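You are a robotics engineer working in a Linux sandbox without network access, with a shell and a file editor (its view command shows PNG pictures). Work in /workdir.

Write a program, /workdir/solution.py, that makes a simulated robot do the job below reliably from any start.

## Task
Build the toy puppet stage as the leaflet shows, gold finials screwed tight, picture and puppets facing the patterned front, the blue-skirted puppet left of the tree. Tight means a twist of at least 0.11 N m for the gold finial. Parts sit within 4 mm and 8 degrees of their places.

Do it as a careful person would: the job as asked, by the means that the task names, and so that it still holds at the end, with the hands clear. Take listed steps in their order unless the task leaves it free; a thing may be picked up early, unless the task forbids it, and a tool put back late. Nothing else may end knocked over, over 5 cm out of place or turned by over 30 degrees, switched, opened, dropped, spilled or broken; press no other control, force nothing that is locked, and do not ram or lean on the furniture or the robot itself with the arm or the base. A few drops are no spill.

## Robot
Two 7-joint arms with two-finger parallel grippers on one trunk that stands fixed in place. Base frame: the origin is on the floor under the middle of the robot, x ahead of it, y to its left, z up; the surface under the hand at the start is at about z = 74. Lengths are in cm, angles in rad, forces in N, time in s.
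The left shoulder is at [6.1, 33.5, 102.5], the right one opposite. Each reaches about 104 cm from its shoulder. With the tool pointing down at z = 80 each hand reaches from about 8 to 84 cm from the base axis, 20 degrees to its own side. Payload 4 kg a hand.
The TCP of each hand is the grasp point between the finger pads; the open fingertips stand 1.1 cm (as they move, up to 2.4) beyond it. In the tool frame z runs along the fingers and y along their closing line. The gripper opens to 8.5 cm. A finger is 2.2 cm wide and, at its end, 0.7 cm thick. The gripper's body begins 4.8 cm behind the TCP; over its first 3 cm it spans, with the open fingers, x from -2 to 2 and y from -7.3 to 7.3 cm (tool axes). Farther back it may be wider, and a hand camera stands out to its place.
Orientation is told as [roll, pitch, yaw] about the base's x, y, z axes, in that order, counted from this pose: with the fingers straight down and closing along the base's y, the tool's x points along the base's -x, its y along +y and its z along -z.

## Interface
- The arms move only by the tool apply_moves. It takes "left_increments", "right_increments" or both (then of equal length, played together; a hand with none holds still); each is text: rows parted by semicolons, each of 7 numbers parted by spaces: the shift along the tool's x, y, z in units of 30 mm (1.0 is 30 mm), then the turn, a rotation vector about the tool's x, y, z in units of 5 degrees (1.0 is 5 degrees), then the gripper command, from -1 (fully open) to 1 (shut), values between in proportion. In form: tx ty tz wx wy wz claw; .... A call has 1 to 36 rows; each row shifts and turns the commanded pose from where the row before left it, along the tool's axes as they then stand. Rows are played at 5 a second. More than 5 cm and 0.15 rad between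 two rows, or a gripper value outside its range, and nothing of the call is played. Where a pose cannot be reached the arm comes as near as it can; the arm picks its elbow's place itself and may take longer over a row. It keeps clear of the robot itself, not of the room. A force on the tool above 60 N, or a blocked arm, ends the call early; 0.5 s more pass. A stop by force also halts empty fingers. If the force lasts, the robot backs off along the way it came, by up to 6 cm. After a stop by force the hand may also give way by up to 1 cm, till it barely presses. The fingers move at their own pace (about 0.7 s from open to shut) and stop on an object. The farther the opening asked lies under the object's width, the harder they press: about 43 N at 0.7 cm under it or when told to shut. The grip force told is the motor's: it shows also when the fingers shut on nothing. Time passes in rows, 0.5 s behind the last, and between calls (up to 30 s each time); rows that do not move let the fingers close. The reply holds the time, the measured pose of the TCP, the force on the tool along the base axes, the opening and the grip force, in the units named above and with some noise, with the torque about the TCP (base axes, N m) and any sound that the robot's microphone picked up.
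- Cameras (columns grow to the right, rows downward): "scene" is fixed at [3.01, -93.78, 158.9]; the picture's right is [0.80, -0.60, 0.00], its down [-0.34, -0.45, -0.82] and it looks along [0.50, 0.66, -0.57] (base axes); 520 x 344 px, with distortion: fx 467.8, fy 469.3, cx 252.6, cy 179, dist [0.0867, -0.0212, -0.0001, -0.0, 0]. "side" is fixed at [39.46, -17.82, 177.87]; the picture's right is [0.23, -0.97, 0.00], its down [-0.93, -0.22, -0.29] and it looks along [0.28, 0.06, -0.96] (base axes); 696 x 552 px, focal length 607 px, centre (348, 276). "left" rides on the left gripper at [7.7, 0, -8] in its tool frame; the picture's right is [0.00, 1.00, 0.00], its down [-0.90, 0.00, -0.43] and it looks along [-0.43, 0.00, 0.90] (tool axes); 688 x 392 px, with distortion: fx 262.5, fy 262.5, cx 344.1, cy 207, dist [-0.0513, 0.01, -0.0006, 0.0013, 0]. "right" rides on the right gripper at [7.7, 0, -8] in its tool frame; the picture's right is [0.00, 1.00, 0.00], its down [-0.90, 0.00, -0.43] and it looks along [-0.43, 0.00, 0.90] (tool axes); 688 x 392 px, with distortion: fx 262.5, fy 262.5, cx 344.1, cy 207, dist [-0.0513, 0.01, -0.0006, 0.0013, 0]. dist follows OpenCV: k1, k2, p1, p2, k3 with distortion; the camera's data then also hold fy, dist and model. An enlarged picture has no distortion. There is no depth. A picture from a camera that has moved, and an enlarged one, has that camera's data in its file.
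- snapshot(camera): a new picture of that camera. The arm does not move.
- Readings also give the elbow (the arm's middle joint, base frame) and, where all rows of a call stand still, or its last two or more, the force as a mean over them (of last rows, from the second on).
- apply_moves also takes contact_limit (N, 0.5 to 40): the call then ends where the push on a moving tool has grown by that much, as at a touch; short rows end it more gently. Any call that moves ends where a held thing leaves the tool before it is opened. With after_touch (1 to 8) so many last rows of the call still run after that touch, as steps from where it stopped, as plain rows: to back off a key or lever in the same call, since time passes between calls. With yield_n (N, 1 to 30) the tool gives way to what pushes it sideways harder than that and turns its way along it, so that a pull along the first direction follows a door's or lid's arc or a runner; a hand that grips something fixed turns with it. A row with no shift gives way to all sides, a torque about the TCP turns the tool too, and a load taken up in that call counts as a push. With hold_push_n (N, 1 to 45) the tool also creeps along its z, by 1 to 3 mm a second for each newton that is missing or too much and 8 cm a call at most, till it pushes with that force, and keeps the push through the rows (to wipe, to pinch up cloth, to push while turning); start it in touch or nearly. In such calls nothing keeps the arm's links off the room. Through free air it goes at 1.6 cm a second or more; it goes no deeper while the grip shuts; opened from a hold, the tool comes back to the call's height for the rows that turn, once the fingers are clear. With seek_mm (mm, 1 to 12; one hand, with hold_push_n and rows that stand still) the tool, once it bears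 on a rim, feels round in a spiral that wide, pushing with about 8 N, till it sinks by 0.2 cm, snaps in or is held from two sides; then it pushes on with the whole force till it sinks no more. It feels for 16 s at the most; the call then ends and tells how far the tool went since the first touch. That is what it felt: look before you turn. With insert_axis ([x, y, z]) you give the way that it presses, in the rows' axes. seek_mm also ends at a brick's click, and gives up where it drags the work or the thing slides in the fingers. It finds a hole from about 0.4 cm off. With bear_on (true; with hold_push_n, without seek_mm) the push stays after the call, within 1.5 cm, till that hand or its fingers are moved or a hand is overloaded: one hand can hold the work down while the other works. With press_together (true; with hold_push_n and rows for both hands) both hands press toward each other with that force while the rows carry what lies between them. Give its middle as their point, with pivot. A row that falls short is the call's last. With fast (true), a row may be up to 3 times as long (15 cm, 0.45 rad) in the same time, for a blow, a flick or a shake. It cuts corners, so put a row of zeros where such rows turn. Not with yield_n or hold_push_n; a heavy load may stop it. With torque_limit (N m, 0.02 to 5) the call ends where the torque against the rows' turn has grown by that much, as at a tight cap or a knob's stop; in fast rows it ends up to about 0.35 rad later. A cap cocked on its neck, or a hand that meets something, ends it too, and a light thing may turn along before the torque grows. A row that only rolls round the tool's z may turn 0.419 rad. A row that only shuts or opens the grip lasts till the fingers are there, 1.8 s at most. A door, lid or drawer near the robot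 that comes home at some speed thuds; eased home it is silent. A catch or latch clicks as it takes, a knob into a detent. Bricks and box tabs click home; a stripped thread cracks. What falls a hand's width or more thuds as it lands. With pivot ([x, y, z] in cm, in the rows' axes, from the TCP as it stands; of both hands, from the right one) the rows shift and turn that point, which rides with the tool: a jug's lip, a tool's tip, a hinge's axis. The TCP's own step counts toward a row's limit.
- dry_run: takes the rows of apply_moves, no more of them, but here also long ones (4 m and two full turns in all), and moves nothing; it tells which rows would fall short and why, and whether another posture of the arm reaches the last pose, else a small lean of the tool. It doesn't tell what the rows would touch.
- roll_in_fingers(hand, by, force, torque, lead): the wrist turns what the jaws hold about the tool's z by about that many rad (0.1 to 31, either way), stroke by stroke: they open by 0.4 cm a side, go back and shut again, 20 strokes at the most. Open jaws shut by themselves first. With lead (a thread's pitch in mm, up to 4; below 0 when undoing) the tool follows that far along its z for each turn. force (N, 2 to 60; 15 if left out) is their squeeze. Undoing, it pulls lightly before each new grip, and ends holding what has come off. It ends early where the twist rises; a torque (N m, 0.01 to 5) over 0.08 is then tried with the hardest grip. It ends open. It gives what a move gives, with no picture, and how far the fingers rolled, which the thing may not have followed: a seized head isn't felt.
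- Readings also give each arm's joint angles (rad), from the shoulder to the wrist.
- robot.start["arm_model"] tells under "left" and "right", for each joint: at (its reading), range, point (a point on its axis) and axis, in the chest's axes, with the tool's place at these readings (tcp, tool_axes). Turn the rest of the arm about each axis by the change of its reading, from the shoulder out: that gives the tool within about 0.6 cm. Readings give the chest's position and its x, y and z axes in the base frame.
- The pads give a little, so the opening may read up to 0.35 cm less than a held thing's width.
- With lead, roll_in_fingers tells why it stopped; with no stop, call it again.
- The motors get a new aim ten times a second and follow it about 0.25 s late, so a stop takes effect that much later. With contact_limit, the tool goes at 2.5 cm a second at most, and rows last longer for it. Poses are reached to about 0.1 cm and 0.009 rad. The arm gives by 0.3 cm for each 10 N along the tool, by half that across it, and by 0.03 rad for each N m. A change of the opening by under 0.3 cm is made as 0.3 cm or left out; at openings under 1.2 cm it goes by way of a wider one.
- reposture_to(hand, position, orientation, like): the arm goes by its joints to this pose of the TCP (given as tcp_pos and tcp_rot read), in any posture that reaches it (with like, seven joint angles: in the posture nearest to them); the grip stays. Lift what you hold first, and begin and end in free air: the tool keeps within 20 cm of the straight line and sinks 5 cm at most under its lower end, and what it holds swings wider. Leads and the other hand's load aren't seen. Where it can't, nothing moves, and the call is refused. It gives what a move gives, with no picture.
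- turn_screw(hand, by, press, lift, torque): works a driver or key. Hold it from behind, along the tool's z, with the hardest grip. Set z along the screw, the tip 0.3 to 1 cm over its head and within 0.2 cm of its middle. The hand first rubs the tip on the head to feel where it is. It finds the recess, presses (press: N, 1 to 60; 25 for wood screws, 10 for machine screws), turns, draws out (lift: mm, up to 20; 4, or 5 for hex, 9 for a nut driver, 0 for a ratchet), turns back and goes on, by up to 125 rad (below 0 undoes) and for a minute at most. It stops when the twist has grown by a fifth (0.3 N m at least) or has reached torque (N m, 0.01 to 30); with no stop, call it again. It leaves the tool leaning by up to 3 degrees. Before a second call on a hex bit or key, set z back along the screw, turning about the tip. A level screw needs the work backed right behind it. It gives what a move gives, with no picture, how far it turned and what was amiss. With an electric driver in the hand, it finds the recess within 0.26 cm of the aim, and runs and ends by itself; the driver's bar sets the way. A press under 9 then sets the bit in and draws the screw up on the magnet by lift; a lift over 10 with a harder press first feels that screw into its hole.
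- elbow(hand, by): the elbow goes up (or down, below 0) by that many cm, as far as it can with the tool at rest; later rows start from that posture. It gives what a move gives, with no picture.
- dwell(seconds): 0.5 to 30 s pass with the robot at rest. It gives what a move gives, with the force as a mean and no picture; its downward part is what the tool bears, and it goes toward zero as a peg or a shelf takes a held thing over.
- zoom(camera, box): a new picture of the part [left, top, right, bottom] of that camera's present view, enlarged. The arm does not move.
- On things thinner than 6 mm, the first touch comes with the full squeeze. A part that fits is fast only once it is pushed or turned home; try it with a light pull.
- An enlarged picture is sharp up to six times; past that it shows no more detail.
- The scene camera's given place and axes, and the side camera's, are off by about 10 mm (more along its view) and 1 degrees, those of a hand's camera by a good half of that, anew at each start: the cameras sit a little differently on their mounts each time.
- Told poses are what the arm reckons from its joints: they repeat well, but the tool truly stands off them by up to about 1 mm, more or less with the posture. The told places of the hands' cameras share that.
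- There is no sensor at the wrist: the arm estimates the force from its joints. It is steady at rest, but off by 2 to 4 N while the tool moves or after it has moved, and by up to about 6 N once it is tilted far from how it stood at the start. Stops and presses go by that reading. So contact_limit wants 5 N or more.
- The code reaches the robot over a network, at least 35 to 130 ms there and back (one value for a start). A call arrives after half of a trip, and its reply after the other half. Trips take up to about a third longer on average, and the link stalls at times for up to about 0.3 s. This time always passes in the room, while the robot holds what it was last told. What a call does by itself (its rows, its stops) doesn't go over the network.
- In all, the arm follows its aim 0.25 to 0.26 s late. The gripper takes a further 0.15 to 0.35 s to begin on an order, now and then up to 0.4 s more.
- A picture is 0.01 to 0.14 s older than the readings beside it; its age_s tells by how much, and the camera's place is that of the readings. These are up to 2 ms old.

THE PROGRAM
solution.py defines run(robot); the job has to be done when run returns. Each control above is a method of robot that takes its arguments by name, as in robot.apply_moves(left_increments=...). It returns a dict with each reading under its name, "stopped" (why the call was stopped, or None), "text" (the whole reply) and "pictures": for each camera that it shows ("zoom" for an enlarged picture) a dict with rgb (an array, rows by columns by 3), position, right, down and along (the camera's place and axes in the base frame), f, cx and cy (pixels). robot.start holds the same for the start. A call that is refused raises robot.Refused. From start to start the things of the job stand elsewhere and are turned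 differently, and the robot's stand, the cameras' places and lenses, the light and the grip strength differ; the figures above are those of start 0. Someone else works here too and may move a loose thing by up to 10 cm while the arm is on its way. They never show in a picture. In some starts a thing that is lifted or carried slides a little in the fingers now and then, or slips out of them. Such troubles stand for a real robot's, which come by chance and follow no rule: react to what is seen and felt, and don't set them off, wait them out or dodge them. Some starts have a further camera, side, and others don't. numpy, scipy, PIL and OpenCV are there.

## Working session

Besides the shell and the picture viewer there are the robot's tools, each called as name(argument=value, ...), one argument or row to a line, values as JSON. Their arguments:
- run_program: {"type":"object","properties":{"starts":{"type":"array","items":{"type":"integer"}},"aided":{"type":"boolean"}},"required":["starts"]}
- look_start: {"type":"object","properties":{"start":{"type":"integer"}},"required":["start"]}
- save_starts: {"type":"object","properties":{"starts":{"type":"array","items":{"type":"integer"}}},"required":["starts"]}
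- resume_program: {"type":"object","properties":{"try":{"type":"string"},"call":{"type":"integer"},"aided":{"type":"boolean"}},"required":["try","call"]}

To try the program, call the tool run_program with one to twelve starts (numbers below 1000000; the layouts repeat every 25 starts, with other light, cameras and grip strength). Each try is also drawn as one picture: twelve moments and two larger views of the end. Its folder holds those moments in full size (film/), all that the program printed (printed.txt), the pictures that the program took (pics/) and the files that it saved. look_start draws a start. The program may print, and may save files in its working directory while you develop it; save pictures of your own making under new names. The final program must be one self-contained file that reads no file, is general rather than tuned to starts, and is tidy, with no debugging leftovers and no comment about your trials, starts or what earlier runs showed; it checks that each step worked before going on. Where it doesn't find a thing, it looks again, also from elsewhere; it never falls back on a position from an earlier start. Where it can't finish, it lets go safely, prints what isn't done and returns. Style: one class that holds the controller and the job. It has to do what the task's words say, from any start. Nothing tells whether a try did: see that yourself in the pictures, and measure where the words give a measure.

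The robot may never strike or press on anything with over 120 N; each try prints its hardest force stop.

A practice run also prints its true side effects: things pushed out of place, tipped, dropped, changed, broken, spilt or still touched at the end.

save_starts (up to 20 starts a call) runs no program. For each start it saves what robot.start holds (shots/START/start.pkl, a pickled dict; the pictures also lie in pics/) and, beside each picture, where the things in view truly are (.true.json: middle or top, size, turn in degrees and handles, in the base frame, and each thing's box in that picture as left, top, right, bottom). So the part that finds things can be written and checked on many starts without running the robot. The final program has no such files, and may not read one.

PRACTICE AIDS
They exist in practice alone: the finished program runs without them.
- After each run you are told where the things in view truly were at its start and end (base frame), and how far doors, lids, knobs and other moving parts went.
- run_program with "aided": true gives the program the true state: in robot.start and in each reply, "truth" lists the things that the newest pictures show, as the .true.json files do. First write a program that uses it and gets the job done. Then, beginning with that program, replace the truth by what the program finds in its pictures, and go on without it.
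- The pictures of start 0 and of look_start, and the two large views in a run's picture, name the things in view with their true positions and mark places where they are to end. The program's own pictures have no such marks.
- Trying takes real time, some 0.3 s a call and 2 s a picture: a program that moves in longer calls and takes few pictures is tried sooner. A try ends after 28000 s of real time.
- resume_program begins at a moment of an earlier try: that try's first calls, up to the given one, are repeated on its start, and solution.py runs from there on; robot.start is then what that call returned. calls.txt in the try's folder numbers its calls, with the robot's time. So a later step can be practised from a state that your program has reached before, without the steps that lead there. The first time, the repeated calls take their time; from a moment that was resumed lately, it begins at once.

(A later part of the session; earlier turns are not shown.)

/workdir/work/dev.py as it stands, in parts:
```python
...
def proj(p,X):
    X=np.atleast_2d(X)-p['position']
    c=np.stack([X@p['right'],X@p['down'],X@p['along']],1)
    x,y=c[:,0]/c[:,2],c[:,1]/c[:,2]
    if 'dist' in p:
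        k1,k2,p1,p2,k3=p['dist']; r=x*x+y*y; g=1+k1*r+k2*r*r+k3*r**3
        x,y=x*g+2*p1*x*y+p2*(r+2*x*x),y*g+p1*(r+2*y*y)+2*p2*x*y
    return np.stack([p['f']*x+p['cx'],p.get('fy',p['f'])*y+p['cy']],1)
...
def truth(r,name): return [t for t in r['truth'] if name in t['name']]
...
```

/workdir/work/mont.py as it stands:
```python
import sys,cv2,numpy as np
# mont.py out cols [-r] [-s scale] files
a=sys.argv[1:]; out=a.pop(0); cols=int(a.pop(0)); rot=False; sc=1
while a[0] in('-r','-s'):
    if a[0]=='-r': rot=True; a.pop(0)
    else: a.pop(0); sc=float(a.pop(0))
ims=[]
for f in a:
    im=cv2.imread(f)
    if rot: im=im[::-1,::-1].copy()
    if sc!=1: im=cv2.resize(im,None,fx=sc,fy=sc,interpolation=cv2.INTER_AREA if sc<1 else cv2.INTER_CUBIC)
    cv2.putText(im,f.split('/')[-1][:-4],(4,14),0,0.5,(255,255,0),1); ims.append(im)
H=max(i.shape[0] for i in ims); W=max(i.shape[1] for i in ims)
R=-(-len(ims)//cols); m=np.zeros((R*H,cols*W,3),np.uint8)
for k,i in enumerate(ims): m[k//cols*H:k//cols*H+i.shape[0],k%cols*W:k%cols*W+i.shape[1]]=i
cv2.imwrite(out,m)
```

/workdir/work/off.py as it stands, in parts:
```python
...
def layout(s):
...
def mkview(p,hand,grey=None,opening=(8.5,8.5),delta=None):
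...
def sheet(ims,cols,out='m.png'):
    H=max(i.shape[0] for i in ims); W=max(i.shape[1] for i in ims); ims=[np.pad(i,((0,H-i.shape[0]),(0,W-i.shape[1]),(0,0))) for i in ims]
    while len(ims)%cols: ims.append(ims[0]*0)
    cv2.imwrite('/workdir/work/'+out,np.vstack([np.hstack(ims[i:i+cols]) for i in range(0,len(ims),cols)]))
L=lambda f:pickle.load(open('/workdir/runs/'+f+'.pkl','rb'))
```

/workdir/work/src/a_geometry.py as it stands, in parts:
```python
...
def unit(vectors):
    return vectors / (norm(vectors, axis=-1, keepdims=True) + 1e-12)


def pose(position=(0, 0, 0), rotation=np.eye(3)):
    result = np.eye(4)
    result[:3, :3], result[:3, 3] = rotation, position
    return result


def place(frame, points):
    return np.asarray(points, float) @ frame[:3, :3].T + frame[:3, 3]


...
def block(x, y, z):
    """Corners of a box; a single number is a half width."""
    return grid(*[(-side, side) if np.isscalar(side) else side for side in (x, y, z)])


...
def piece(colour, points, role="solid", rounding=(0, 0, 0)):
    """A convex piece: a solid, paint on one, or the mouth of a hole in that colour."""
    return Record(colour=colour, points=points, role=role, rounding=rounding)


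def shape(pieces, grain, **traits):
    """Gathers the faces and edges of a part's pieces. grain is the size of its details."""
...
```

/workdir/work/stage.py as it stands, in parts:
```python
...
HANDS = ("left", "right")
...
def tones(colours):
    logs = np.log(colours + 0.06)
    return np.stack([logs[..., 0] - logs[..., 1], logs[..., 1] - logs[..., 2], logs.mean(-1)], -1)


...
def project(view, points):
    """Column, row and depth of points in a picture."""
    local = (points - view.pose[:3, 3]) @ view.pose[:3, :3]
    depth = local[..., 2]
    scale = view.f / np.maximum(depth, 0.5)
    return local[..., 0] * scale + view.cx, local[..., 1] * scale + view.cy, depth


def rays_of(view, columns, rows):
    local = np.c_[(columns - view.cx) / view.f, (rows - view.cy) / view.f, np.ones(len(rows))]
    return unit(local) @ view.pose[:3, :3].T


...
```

```bash
cd /workdir && for r in runs/00[3-9]* runs/01[0-5]*; do echo $r: $(ls $r | grep png | tr '\n' ' '); done; cat runs/015_start0/printed.txt | cut -c1-260 | tail -40; cat runs/016_start1/calls.txt | cut -c1-200 | head; python -c "
import json; t=json.load(open('runs/016_start1/truth.json')); print(type(t), t.keys() if isinstance(t,dict) else len(t)); print(str(t)[:1500])"
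```

```text
runs/003_start0: film.png
runs/004_start0: blue.png fig.png film.png finial.png floor.png floor2.png gable.png gable2.png leaf0.png leaf1.png leaf2.png leaf3.png leaf4.png leaf5.png posts.png rack.png red.png tree.png trestle.png trunk.png
runs/005_start0: cal0_0.png cal0_1.png cal10_0.png cal10_1.png cal11_0.png cal11_1.png cal1_0.png cal1_1.png cal2_0.png cal2_1.png cal3_0.png cal3_1.png cal4_0.png cal4_1.png cal5_0.png cal5_1.png cal6_0.png cal6_1.png cal7_0.png cal7_1.png cal8_0.png cal8_1.png cal9_0.png cal9_1.png film.png fing0.png fing2.png fing4.png fing8.5.png hand0.png hand1.png hand_w0.png hand_w2.png hand_w4.png hand_w8.5.png
runs/006_start0: film.png handfront.png handfront_open.png handside.png post_grip.png post_own.png post_own_tip.png post_pre.png post_side.png post_side_tip.png post_side_tip2.png post_side_top.png post_top2.png
runs/007_start0: a0.png b0.png b1.png b2.png b3.png b4.png b5.png b6.png b7.png b8.png film.png
runs/008_start0: b0.png b1.png b2.png b3.png b4.png b5.png c0.png c1.png c2.png c3.png c4.png c5.png film.png
runs/009_start0: film.png
runs/010_start0: blue_a.png blue_a_tip.png blue_b.png blue_b_tip.png blue_own.png film.png finial_a.png finial_own.png finial_pre.png finial_top.png finial_under.png gable_top.png post_top.png red_a.png red_a_tip.png red_b.png red_b_tip.png red_own.png tree_a.png tree_a_tip.png tree_b.png tree_b_tip.png tree_own.png trestle_a.png trestle_b.png trestle_own.png trestle_top.png
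runs/011_start0: film.png obs.png own.png
runs/012_start0: film.png o1.png o2.png o3.png
runs/013_start0: film.png o1.png
runs/014_start0: film.png o1.png
runs/015_start0: film.png
jaw right 0 2.49 43.2 [0.9, -0.6, 0.2]
[-0.14, 0.26, -0.05] [0.8, -0.5, 0.3]
127.7 [-0.34, 0.21, 0.27] [0.4, -0.8, 0.9] 2.49 [] [([69.7, -24.0], -108.0, 0), ([69.7, -24.0], 74.0, 0), ([67.5, -11.0], -99.0, 0)]
123.2 [-0.41, 0.13, 0.36] [0.3, -0.5, 1.4] 2.52 [] [([69.6, -24.0], -109.0, 0), ([69.6, -24.0], 73.0, 0), ([67.5, -11.0], -99.0, 0)]
118.1 [-0.32, 0.15, 0.32] [-0.5, -0.6, 1.0] 2.55 [] [([69.6, -24.0], -108.0, 0), ([69.6, -24.0], 74.0, 0), ([67.5, -11.0], -99.0, 0)]
112.6 [-0.29, 0.08, 0.18] [-0.5, -0.6, 1.3] 2.52 [] [([69.7, -24.1], -107.0, 0), ([69.7, -24.0], 75.0, 0), ([67.5, -11.0], -99.0, 0)]
107.6 [-0.23, 0.09, 0.14] [-1.3, -0.5, 1.1] 2.52 [] [([69.6, -24.1], -107.0, 0), ([69.6, -24.0], 74.0, 0), ([67.5, -11.0], -99.0, 0)]
103.2 [-0.15, -0.2, 0.31] [-1.2, -0.4, 1.5] 2.52 [] [([69.7, -24.1], -108.0, 0), ([69.7, -24.0], 73.0, 0), ([67.5, -11.0], -99.0, 0)]
98.2 [-0.14, -0.14, 0.31] [-0.7, -0.8, 1.3] 2.52 [] [([69.6, -24.1], -109.0, 0), ([69.6, -24.0], 73.0, 0), ([67.5, -11.0], -99.0, 0)]
93.0 [0.02, -0.2, 0.12] [-1.1, -1.1, 0.6] 2.55 [] [([69.6, -24.1], -108.0, 0), ([69.6, -24.0], 74.0, 0), ([67.5, -11.0], -99.0, 0)]
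87.8 [-0.09, -0.13, 0.17] [-1.4, -1.2, 0.7] 2.52 [] [([69.6, -24.1], -107.0, 0), ([69.6, -24.0], 75.0, 0), ([67.5, -11.0], -99.0, 0)]
83.1 [-0.18, -0.19, 0.11] [-1.4, -1.3, 0.8] 2.49 [] [([69.6, -24.1], -108.0, 0), ([69.6, -24.0], 74.0, 0), ([67.5, -11.0], -99.0, 0)]
77.9 [-0.21, -0.2, 0.16] [-1.5, -0.9, 0.6] 2.52 [] [([69.6, -24.1], -109.0, 0), ([69.6, -24.0], 73.0, 0), ([67.5, -11.0], -99.0, 0)]
72.9 [-0.25, -0.04, 0.22] [-0.9, -0.5, 1.1] 2.55 [] [([69.6, -24.1], -108.0, 0), ([69.6, -24.0], 74.0, 0), ([67.5, -11.0], -99.0, 0)]
67.9 [-0.17, 0.03, 0.19] [-1.3, 0.0, 0.5] 2.52 [] [([69.6, -24.1], -108.0, 0), ([69.6, -24.0], 74.0, 0), ([67.5, -11.0], -99.0, 0)]
63.0 [-0.27, -0.06, 0.17] [-1.2, 0.3, 1.0] 2.52 [] [([69.6, -24.1], -108.0, 0), ([69.6, -24.0], 74.0, 0), ([67.5, -11.0], -99.0, 0)]
1 1.6 s apply_moves
2 3.2 s apply_moves
3 3.3 s snapshot
4 3.4 s snapshot
5 3.5 s zoom
6 3.5 s zoom
7 3.6 s zoom
8 3.7 s zoom
9 3.8 s zoom
10 3.9 s zoom
<class 'list'> 15
[{'name': 'stage floor', 'centre': [67.5, -11.0, 75.2], 'size': [29.6, 14.0, 2.4], 'yaw': -99.0, 'tilt': 0, 'foot_top_z': [74.0, 76.4]}, {'name': 'grooved stage post', 'centre': [83.2, 17.2, 84.2], 'size': [2.0, 2.0, 19.5], 'yaw': -119.0, 'tilt': 0, 'foot_top_z': [74.5, 94.0]}, {'name': 'black trestle', 'centre': [74.4, 22.1, 77.4], 'size': [1.4, 4.4, 5.9], 'yaw': -119.0, 'tilt': 0, 'foot_top_z': [74.5, 80.4]}, {'name': 'grooved stage post', 'centre': [78.3, 8.5, 84.2], 'size': [2.0, 2.0, 19.5], 'yaw': 61.0, 'tilt': 0, 'foot_top_z': [74.5, 94.0]}, {'name': 'black trestle', 'centre': [69.6, 13.4, 77.4], 'size': [1.4, 4.4, 5.9], 'yaw': -119.0, 'tilt': 0, 'foot_top_z': [74.5, 80.4]}, {'name': 'painted backdrop', 'centre': [68.0, -43.5, 81.8], 'size': [24.1, 0.5, 14.8], 'yaw': -92.0, 'tilt': 0, 'foot_top_z': [74.4, 89.2]},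 {'name': 'carved gable', 'centre': [56.1, -4.7, 76.7], 'size': [27.4, 2.0, 5.4], 'yaw': -106.0, 'tilt': 0, 'foot_top_z': [74.0, 79.4]}, {'name': 'green banana trunk', 'centre': [47.4, -32.0, 75.4], 'size': [19.8, 3.3, 2.8], 'yaw': -102.0, 'tilt': 0, 'foot_top_z': [74.0, 76.8]}, {'name': 'blue-skirted little puppet', 'centre': [57.0, -51.1, 79.7], 'size': [3.5, 3.0, 10.6], 'yaw': -92.0, 'tilt': 0, 'foot_top_z': [74.4, 85.0]}, {'name': 'leaf-shaped tree', 'centre': [57.7, -34.1, 80.0], 'size': [5.6, 0.6, 11.2], 'yaw': -92.0, 'tilt': 0, 'foot_top_z': [74.4, 85.6]}, {'name': 'red-faced little puppet', 'centre': [57.3, -42.6, 79.7], 'size': [3.5, 2.8, 10.6], 'yaw': 
```

View /workdir/runs/016_start12/s_left.png

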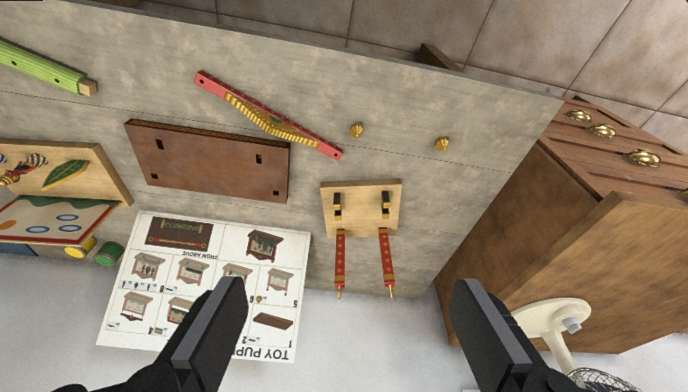

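```bash
cd /workdir && python work/mont.py work/m.png 3 -r runs/004_start0/leaf{0,1,2,3,4,5}.png; python work/mont.py work/m2.png 3 runs/010_start0/{blue_a,red_a,tree_a,trestle_a,finial_a,finial_under}.png runs/006_start0/{post_side,post_own,post_side_tip}.png
```

```text
(no output)
```

View /workdir/work/m.png

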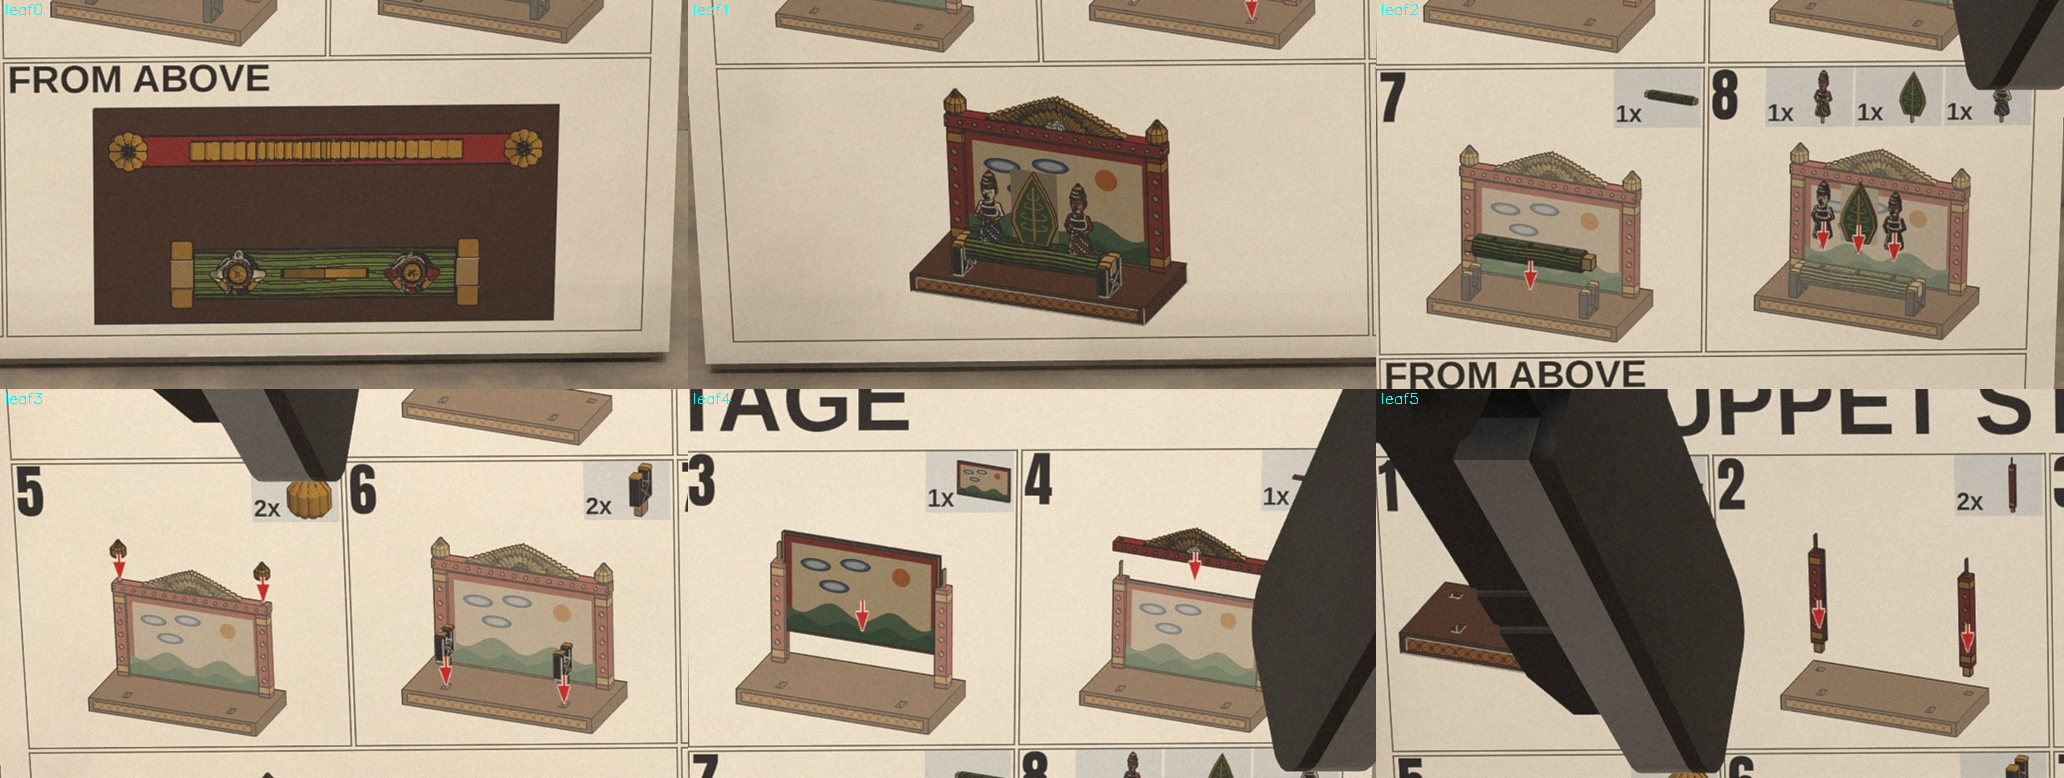

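View /workdir/work/m2.png

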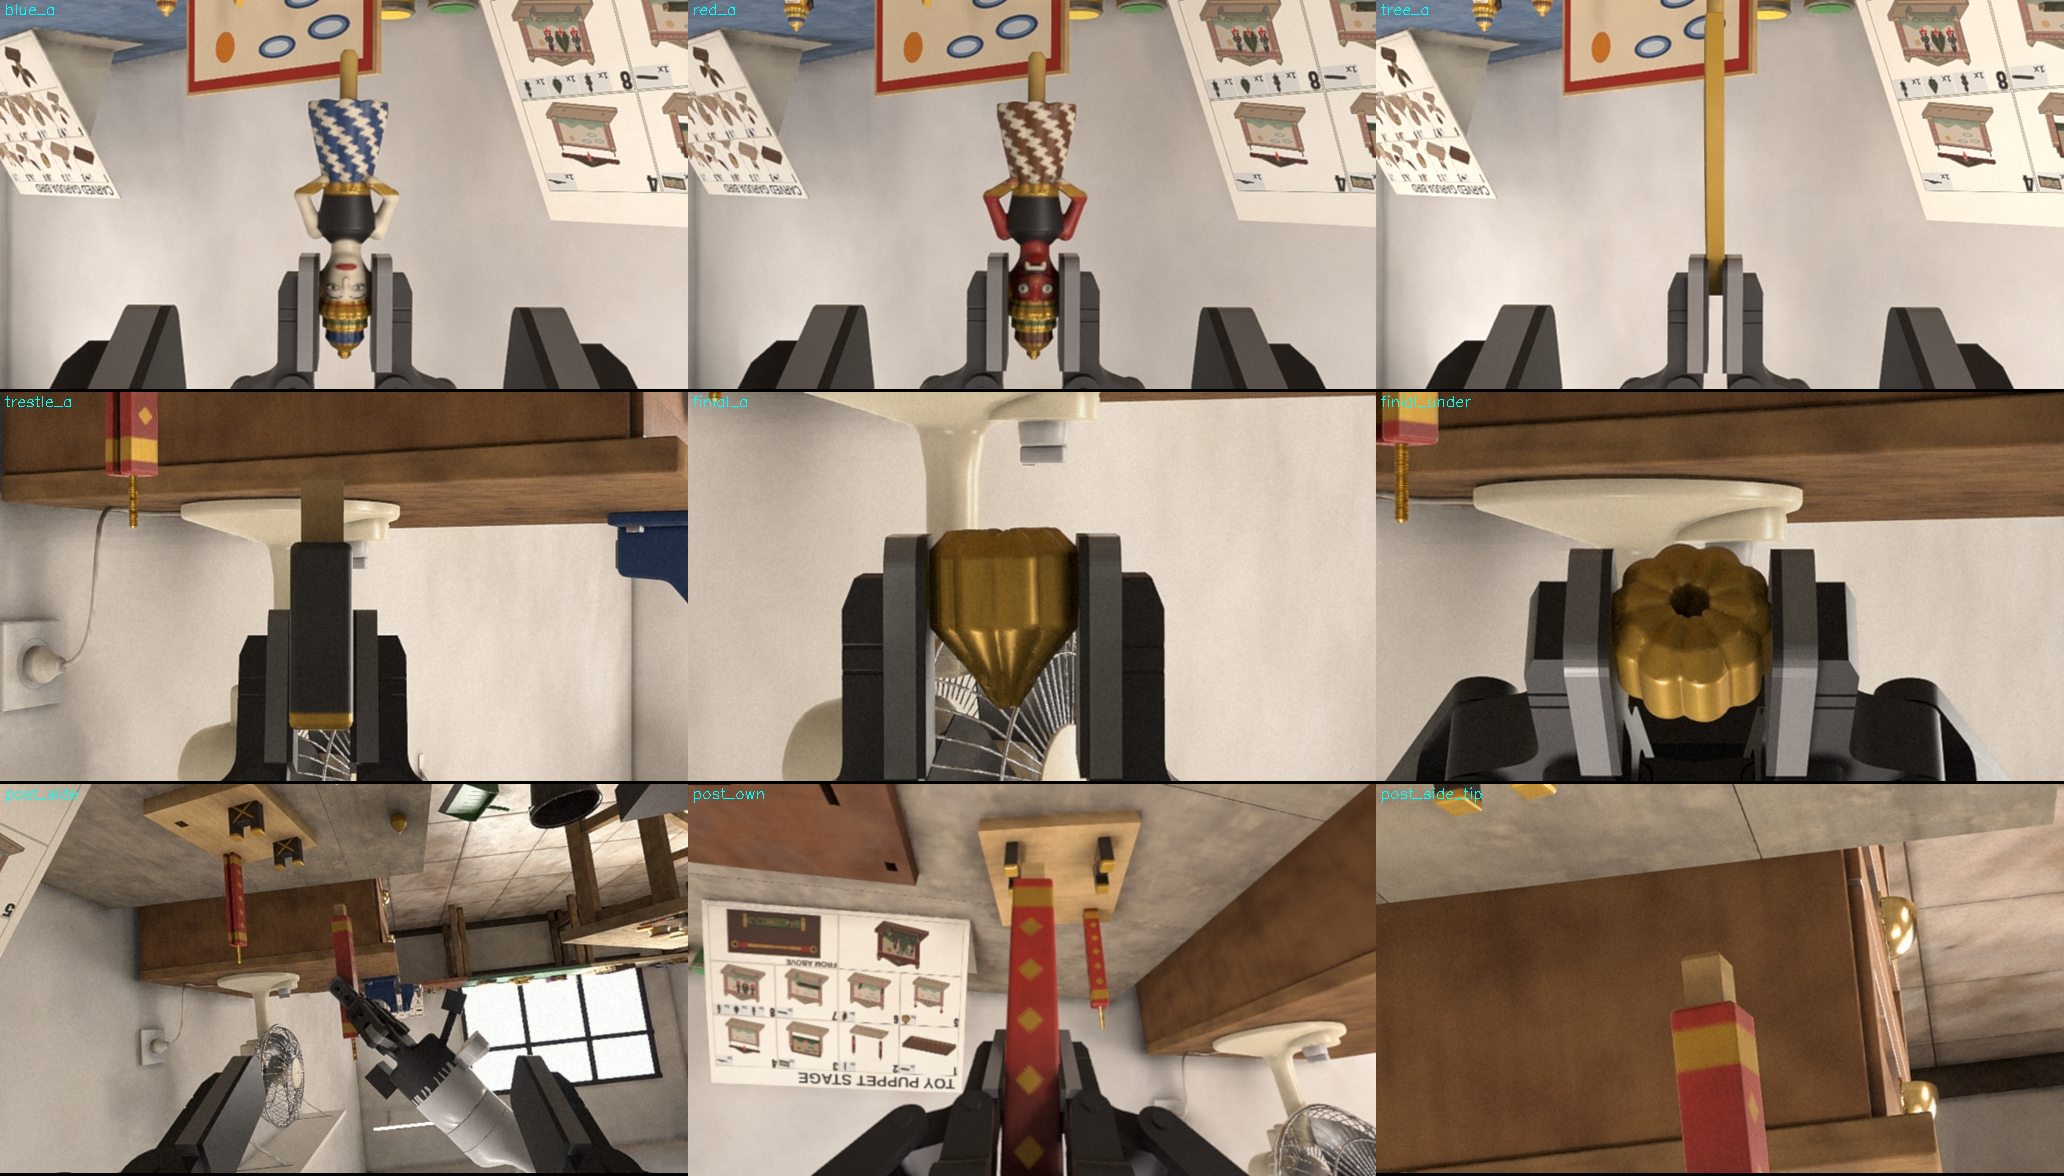

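```bash
cd /workdir/work && cat > t.py <<'EOF'
from off import *
F=layout(0)[0].pose
lea=np.array([(a,b,z) for b in(-19.5,19.5) for a,z in((11,-2.4),(21,25),(36,25),(36,-2.4))])
cab=block((-17,45),(61,110),(-2.4,16))
fan=block((-5,35),(62,100),(16,60))
ims=[]
for s in (0,3,6,9,12,14,18,21,24):
    st=pickle.load(open('/workdir/shots/%d/start.pkl'%s,'rb')); cam='side' if 'side' in st['pictures'] else 'scene'
    from dev import proj
    p=st['pictures'][cam]; im=p['rgb'][...,::-1].copy()
    for pts in(lea,cab,fan):
        f=shape([piece('red',pts)],1)
        for e in f.ends:
            q=proj(p,place(F,np.linspace(*e,10))); cv2.polylines(im,[np.int32(q)],False,(255,255,0),1)
    ims.append(im)
sheet(ims,3)
ims=[]
for s in(1,3,7,12):
    v=mkview(L('016_start%d/s_left'%s),'left'); v.pose=v.pose@pickle.load(open('mount%d.pkl'%s,'rb'))['left']; im=v.rgb[...,::-1].copy()
    for pts in(lea,cab,fan):
        f=shape([piece('red',pts)],1)
        for e in f.ends:
            c,r,_=project(v,place(F,np.linspace(*e,10))); cv2.polylines(im,[np.int32(np.c_[c,r])],False,(255,255,0),1)
    ims.append(im[::-1,::-1])
sheet(ims,2,'m2.png')
EOF
python t.py
```

```text
(no output)
```

View /workdir/work/m.png

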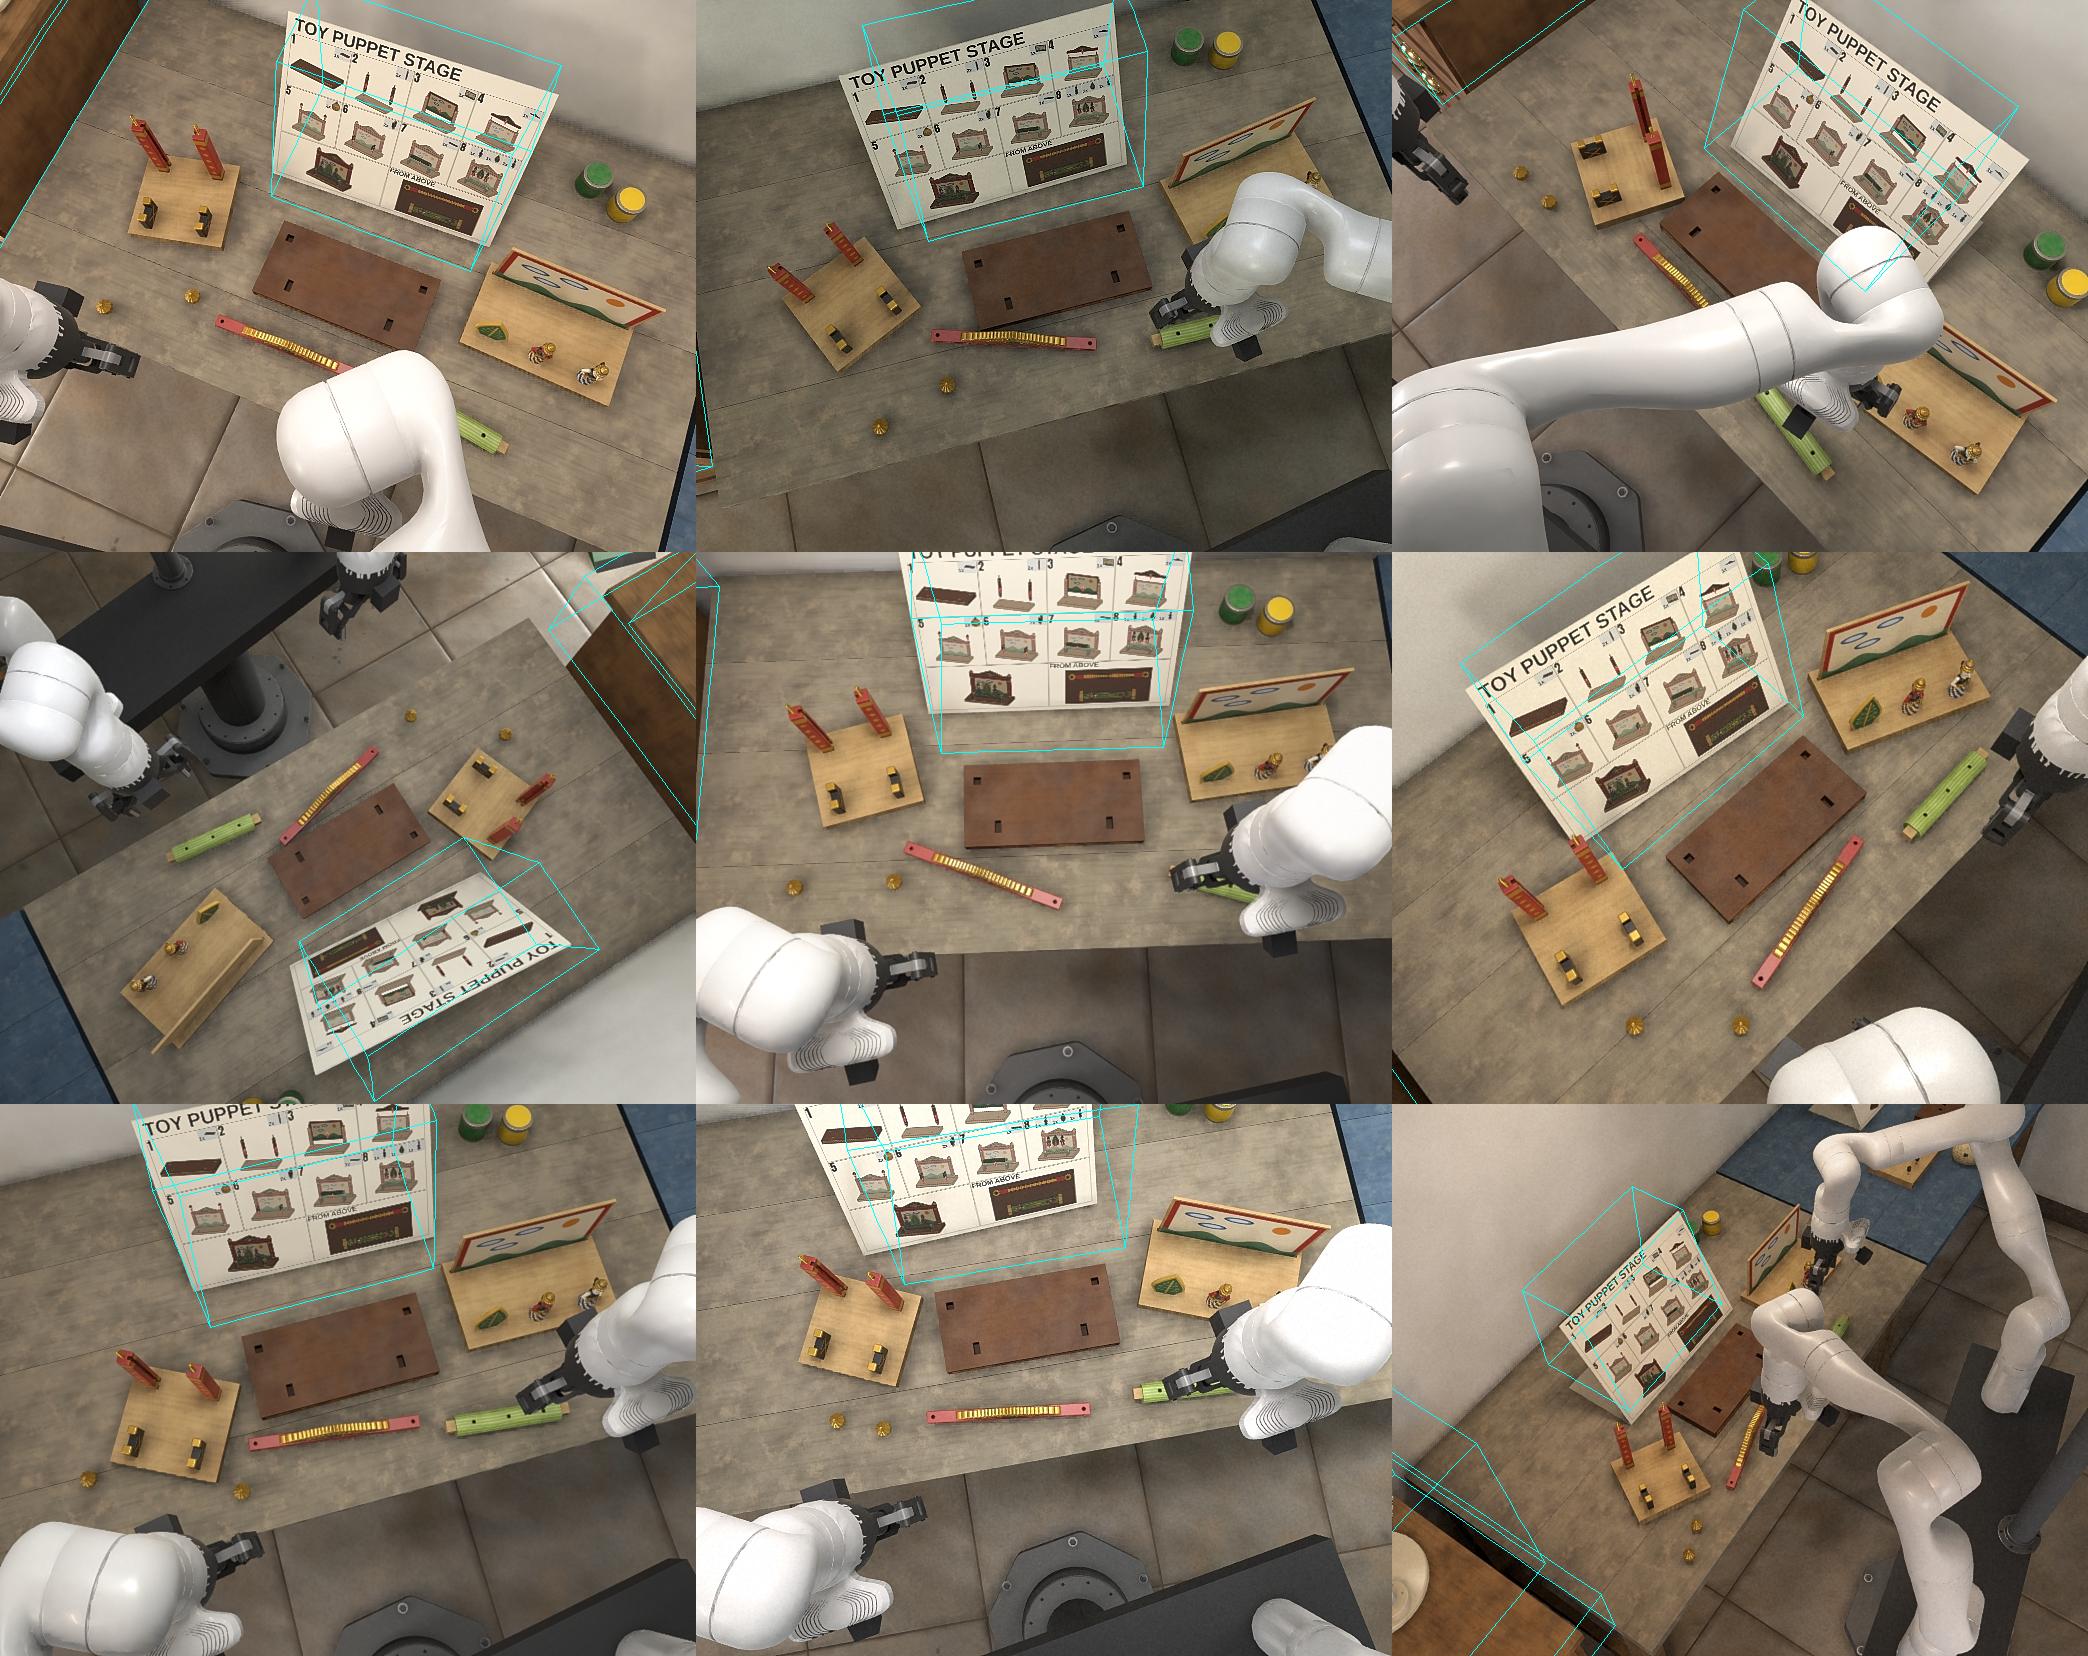

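View /workdir/work/m2.png

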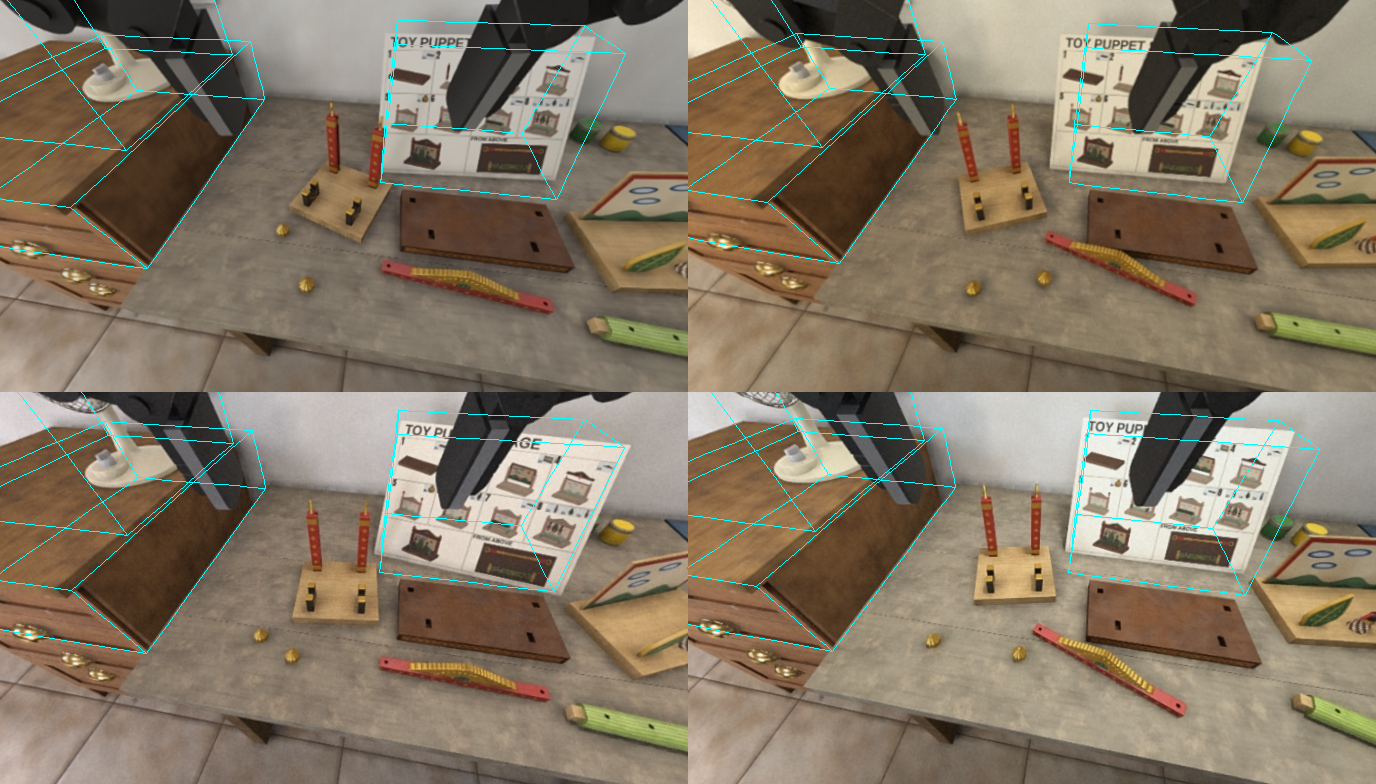

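```bash
cd /workdir/work && cat > t.py <<'EOF'
from off import *
ims=[]
for h in HANDS:
    v=mkview(L('016_start7/s_'+h),h); im=v.rgb[::-1,::-1,::-1]
    x0=350 if h=='left' else 70
    im=cv2.resize(im[:220,x0:x0+300],None,fx=3.4,fy=3.4,interpolation=cv2.INTER_CUBIC); ims.append(im)
sheet(ims,2)
EOF
python t.py
```

```text
(no output)
```

View /workdir/work/m.png

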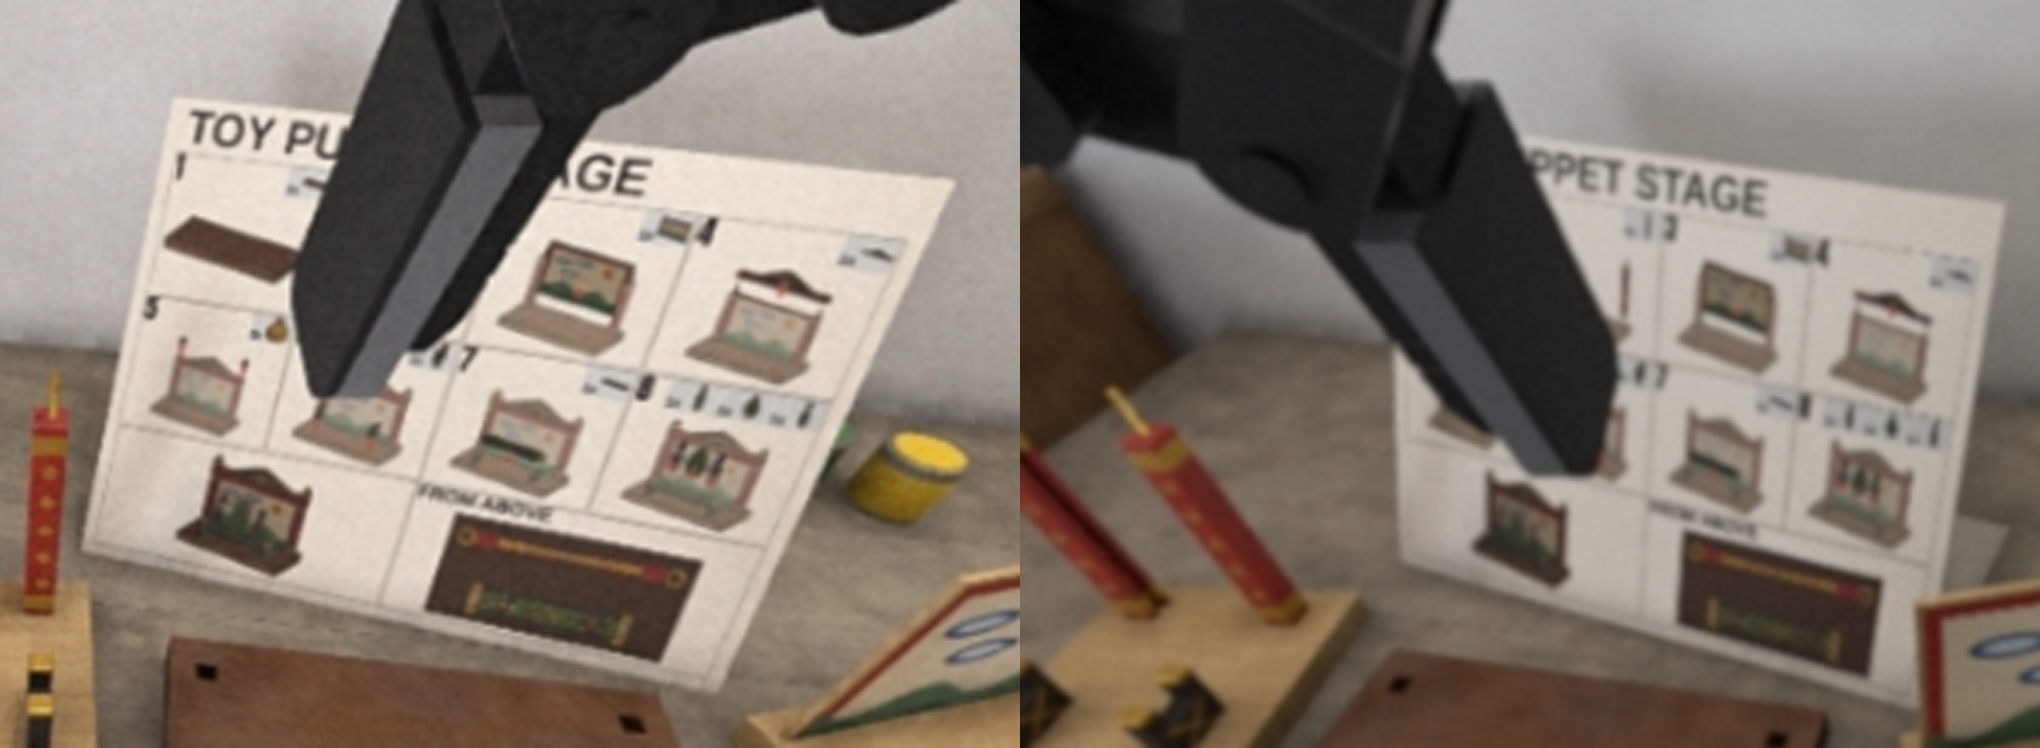

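```bash
cd /workdir/work && cat > t.py <<'EOF'
from off import *
M=pickle.load(open('mount7.pkl','rb')); V={}
for h in HANDS:
    v=mkview(L('016_start7/s_'+h),h); v.pose=v.pose@M[h]; V[h]=v
def ray(h,x,y):
    x0=350 if h=='left' else 70; x=(x-(0 if h=='left' else 1020)+.5)/3.4-.5+x0; y=(y+.5)/3.4-.5
    return V[h].pose[:3,3],rays_of(V[h],np.array([687-x]),np.array([391-y]))[0]
def tri(a,b):
    A=0;B=0
    for o,d in(ray('left',*a),ray('right',*b)): P=np.eye(3)-np.outer(d,d); A=A+P; B=B+P@o
    return np.linalg.solve(A,B)
BL=tri((83,550),(1402,562)); BR=tri((719,692),(1922,708)); TR=tri((954,180),(2004,203)); print(BL,BR,TR,norm(BL-BR),norm(TR-BR))
y=unit(BL-BR); y[2]=0; T=pose((BL+BR)/2,np.c_[np.cross(y,Z),y,Z]); T[2,3]=74; print(place(inv(T),[BL,BR,TR]))
up=unit(place(inv(T),TR)*[1,0,1]); n=T[:3,:3]@np.cross(up,Y); print(np.degrees(np.arctan2(up[0],up[2])))
for p in[(458,514),(703,560),(660,662),(425,610),(174,97),(215,455),(312,475),(300,560),(278,575),(178,537),(190,112),(652,160),(648,198),(190,145)]:
    o,d=ray('left',*p); q=place(inv(T),o+d*((T[:3,3]-o)@n)/(d@n)); print(p,round(q[1],1),round(q@up,1))
for (x,y) in[(1770,400),(1850,650),(1500,350),(1715,575)]:
  pass
v=V['right']; 
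for nme,(x,y) in dict(paper=(1880,215),dark=(1780,590),wall=(1800,100),dark2=(1850,650),stage=(1530,560)).items():
    xx=int(687-((x-1020)/3.4+70)); yy=int(391-y/3.4); print(nme,tones(v.image[yy-1:yy+2,xx-1:xx+2].mean((0,1))))
EOF
python t.py
```

```text
[87.072  7.226 74.6  ] [ 73.669 -32.602  74.596] [ 87.753 -37.198 100.691] 42.02313149020348 30.00673191495595
[[  0.     21.012   0.6  ]
 [  0.    -21.012   0.596]
 [ 14.813 -20.875  26.691]]
29.029775707882013
(458, 514) -2.9 8.3
(703, 560) -17.2 8.4
(660, 662) -17.4 1.5
(425, 610) -2.9 1.6
(174, 97) 21.1 30.6
(215, 455) 13.3 9.1
(312, 475) 6.7 9.0
(300, 560) 5.9 3.1
(278, 575) 7.1 1.8
(178, 537) 14.5 2.9
(190, 112) 19.9 29.9
(652, 160) -6.6 30.0
(648, 198) -7.1 28.0
(190, 145) 19.4 28.0
paper [-0.063 -0.099  0.671]
dark [ 0.158 -0.018 -0.641]
wall [-0.07  -0.128  0.448]
dark2 [ 0.159 -0.013 -0.751]
stage [ 0.094  0.027 -0.669]
```

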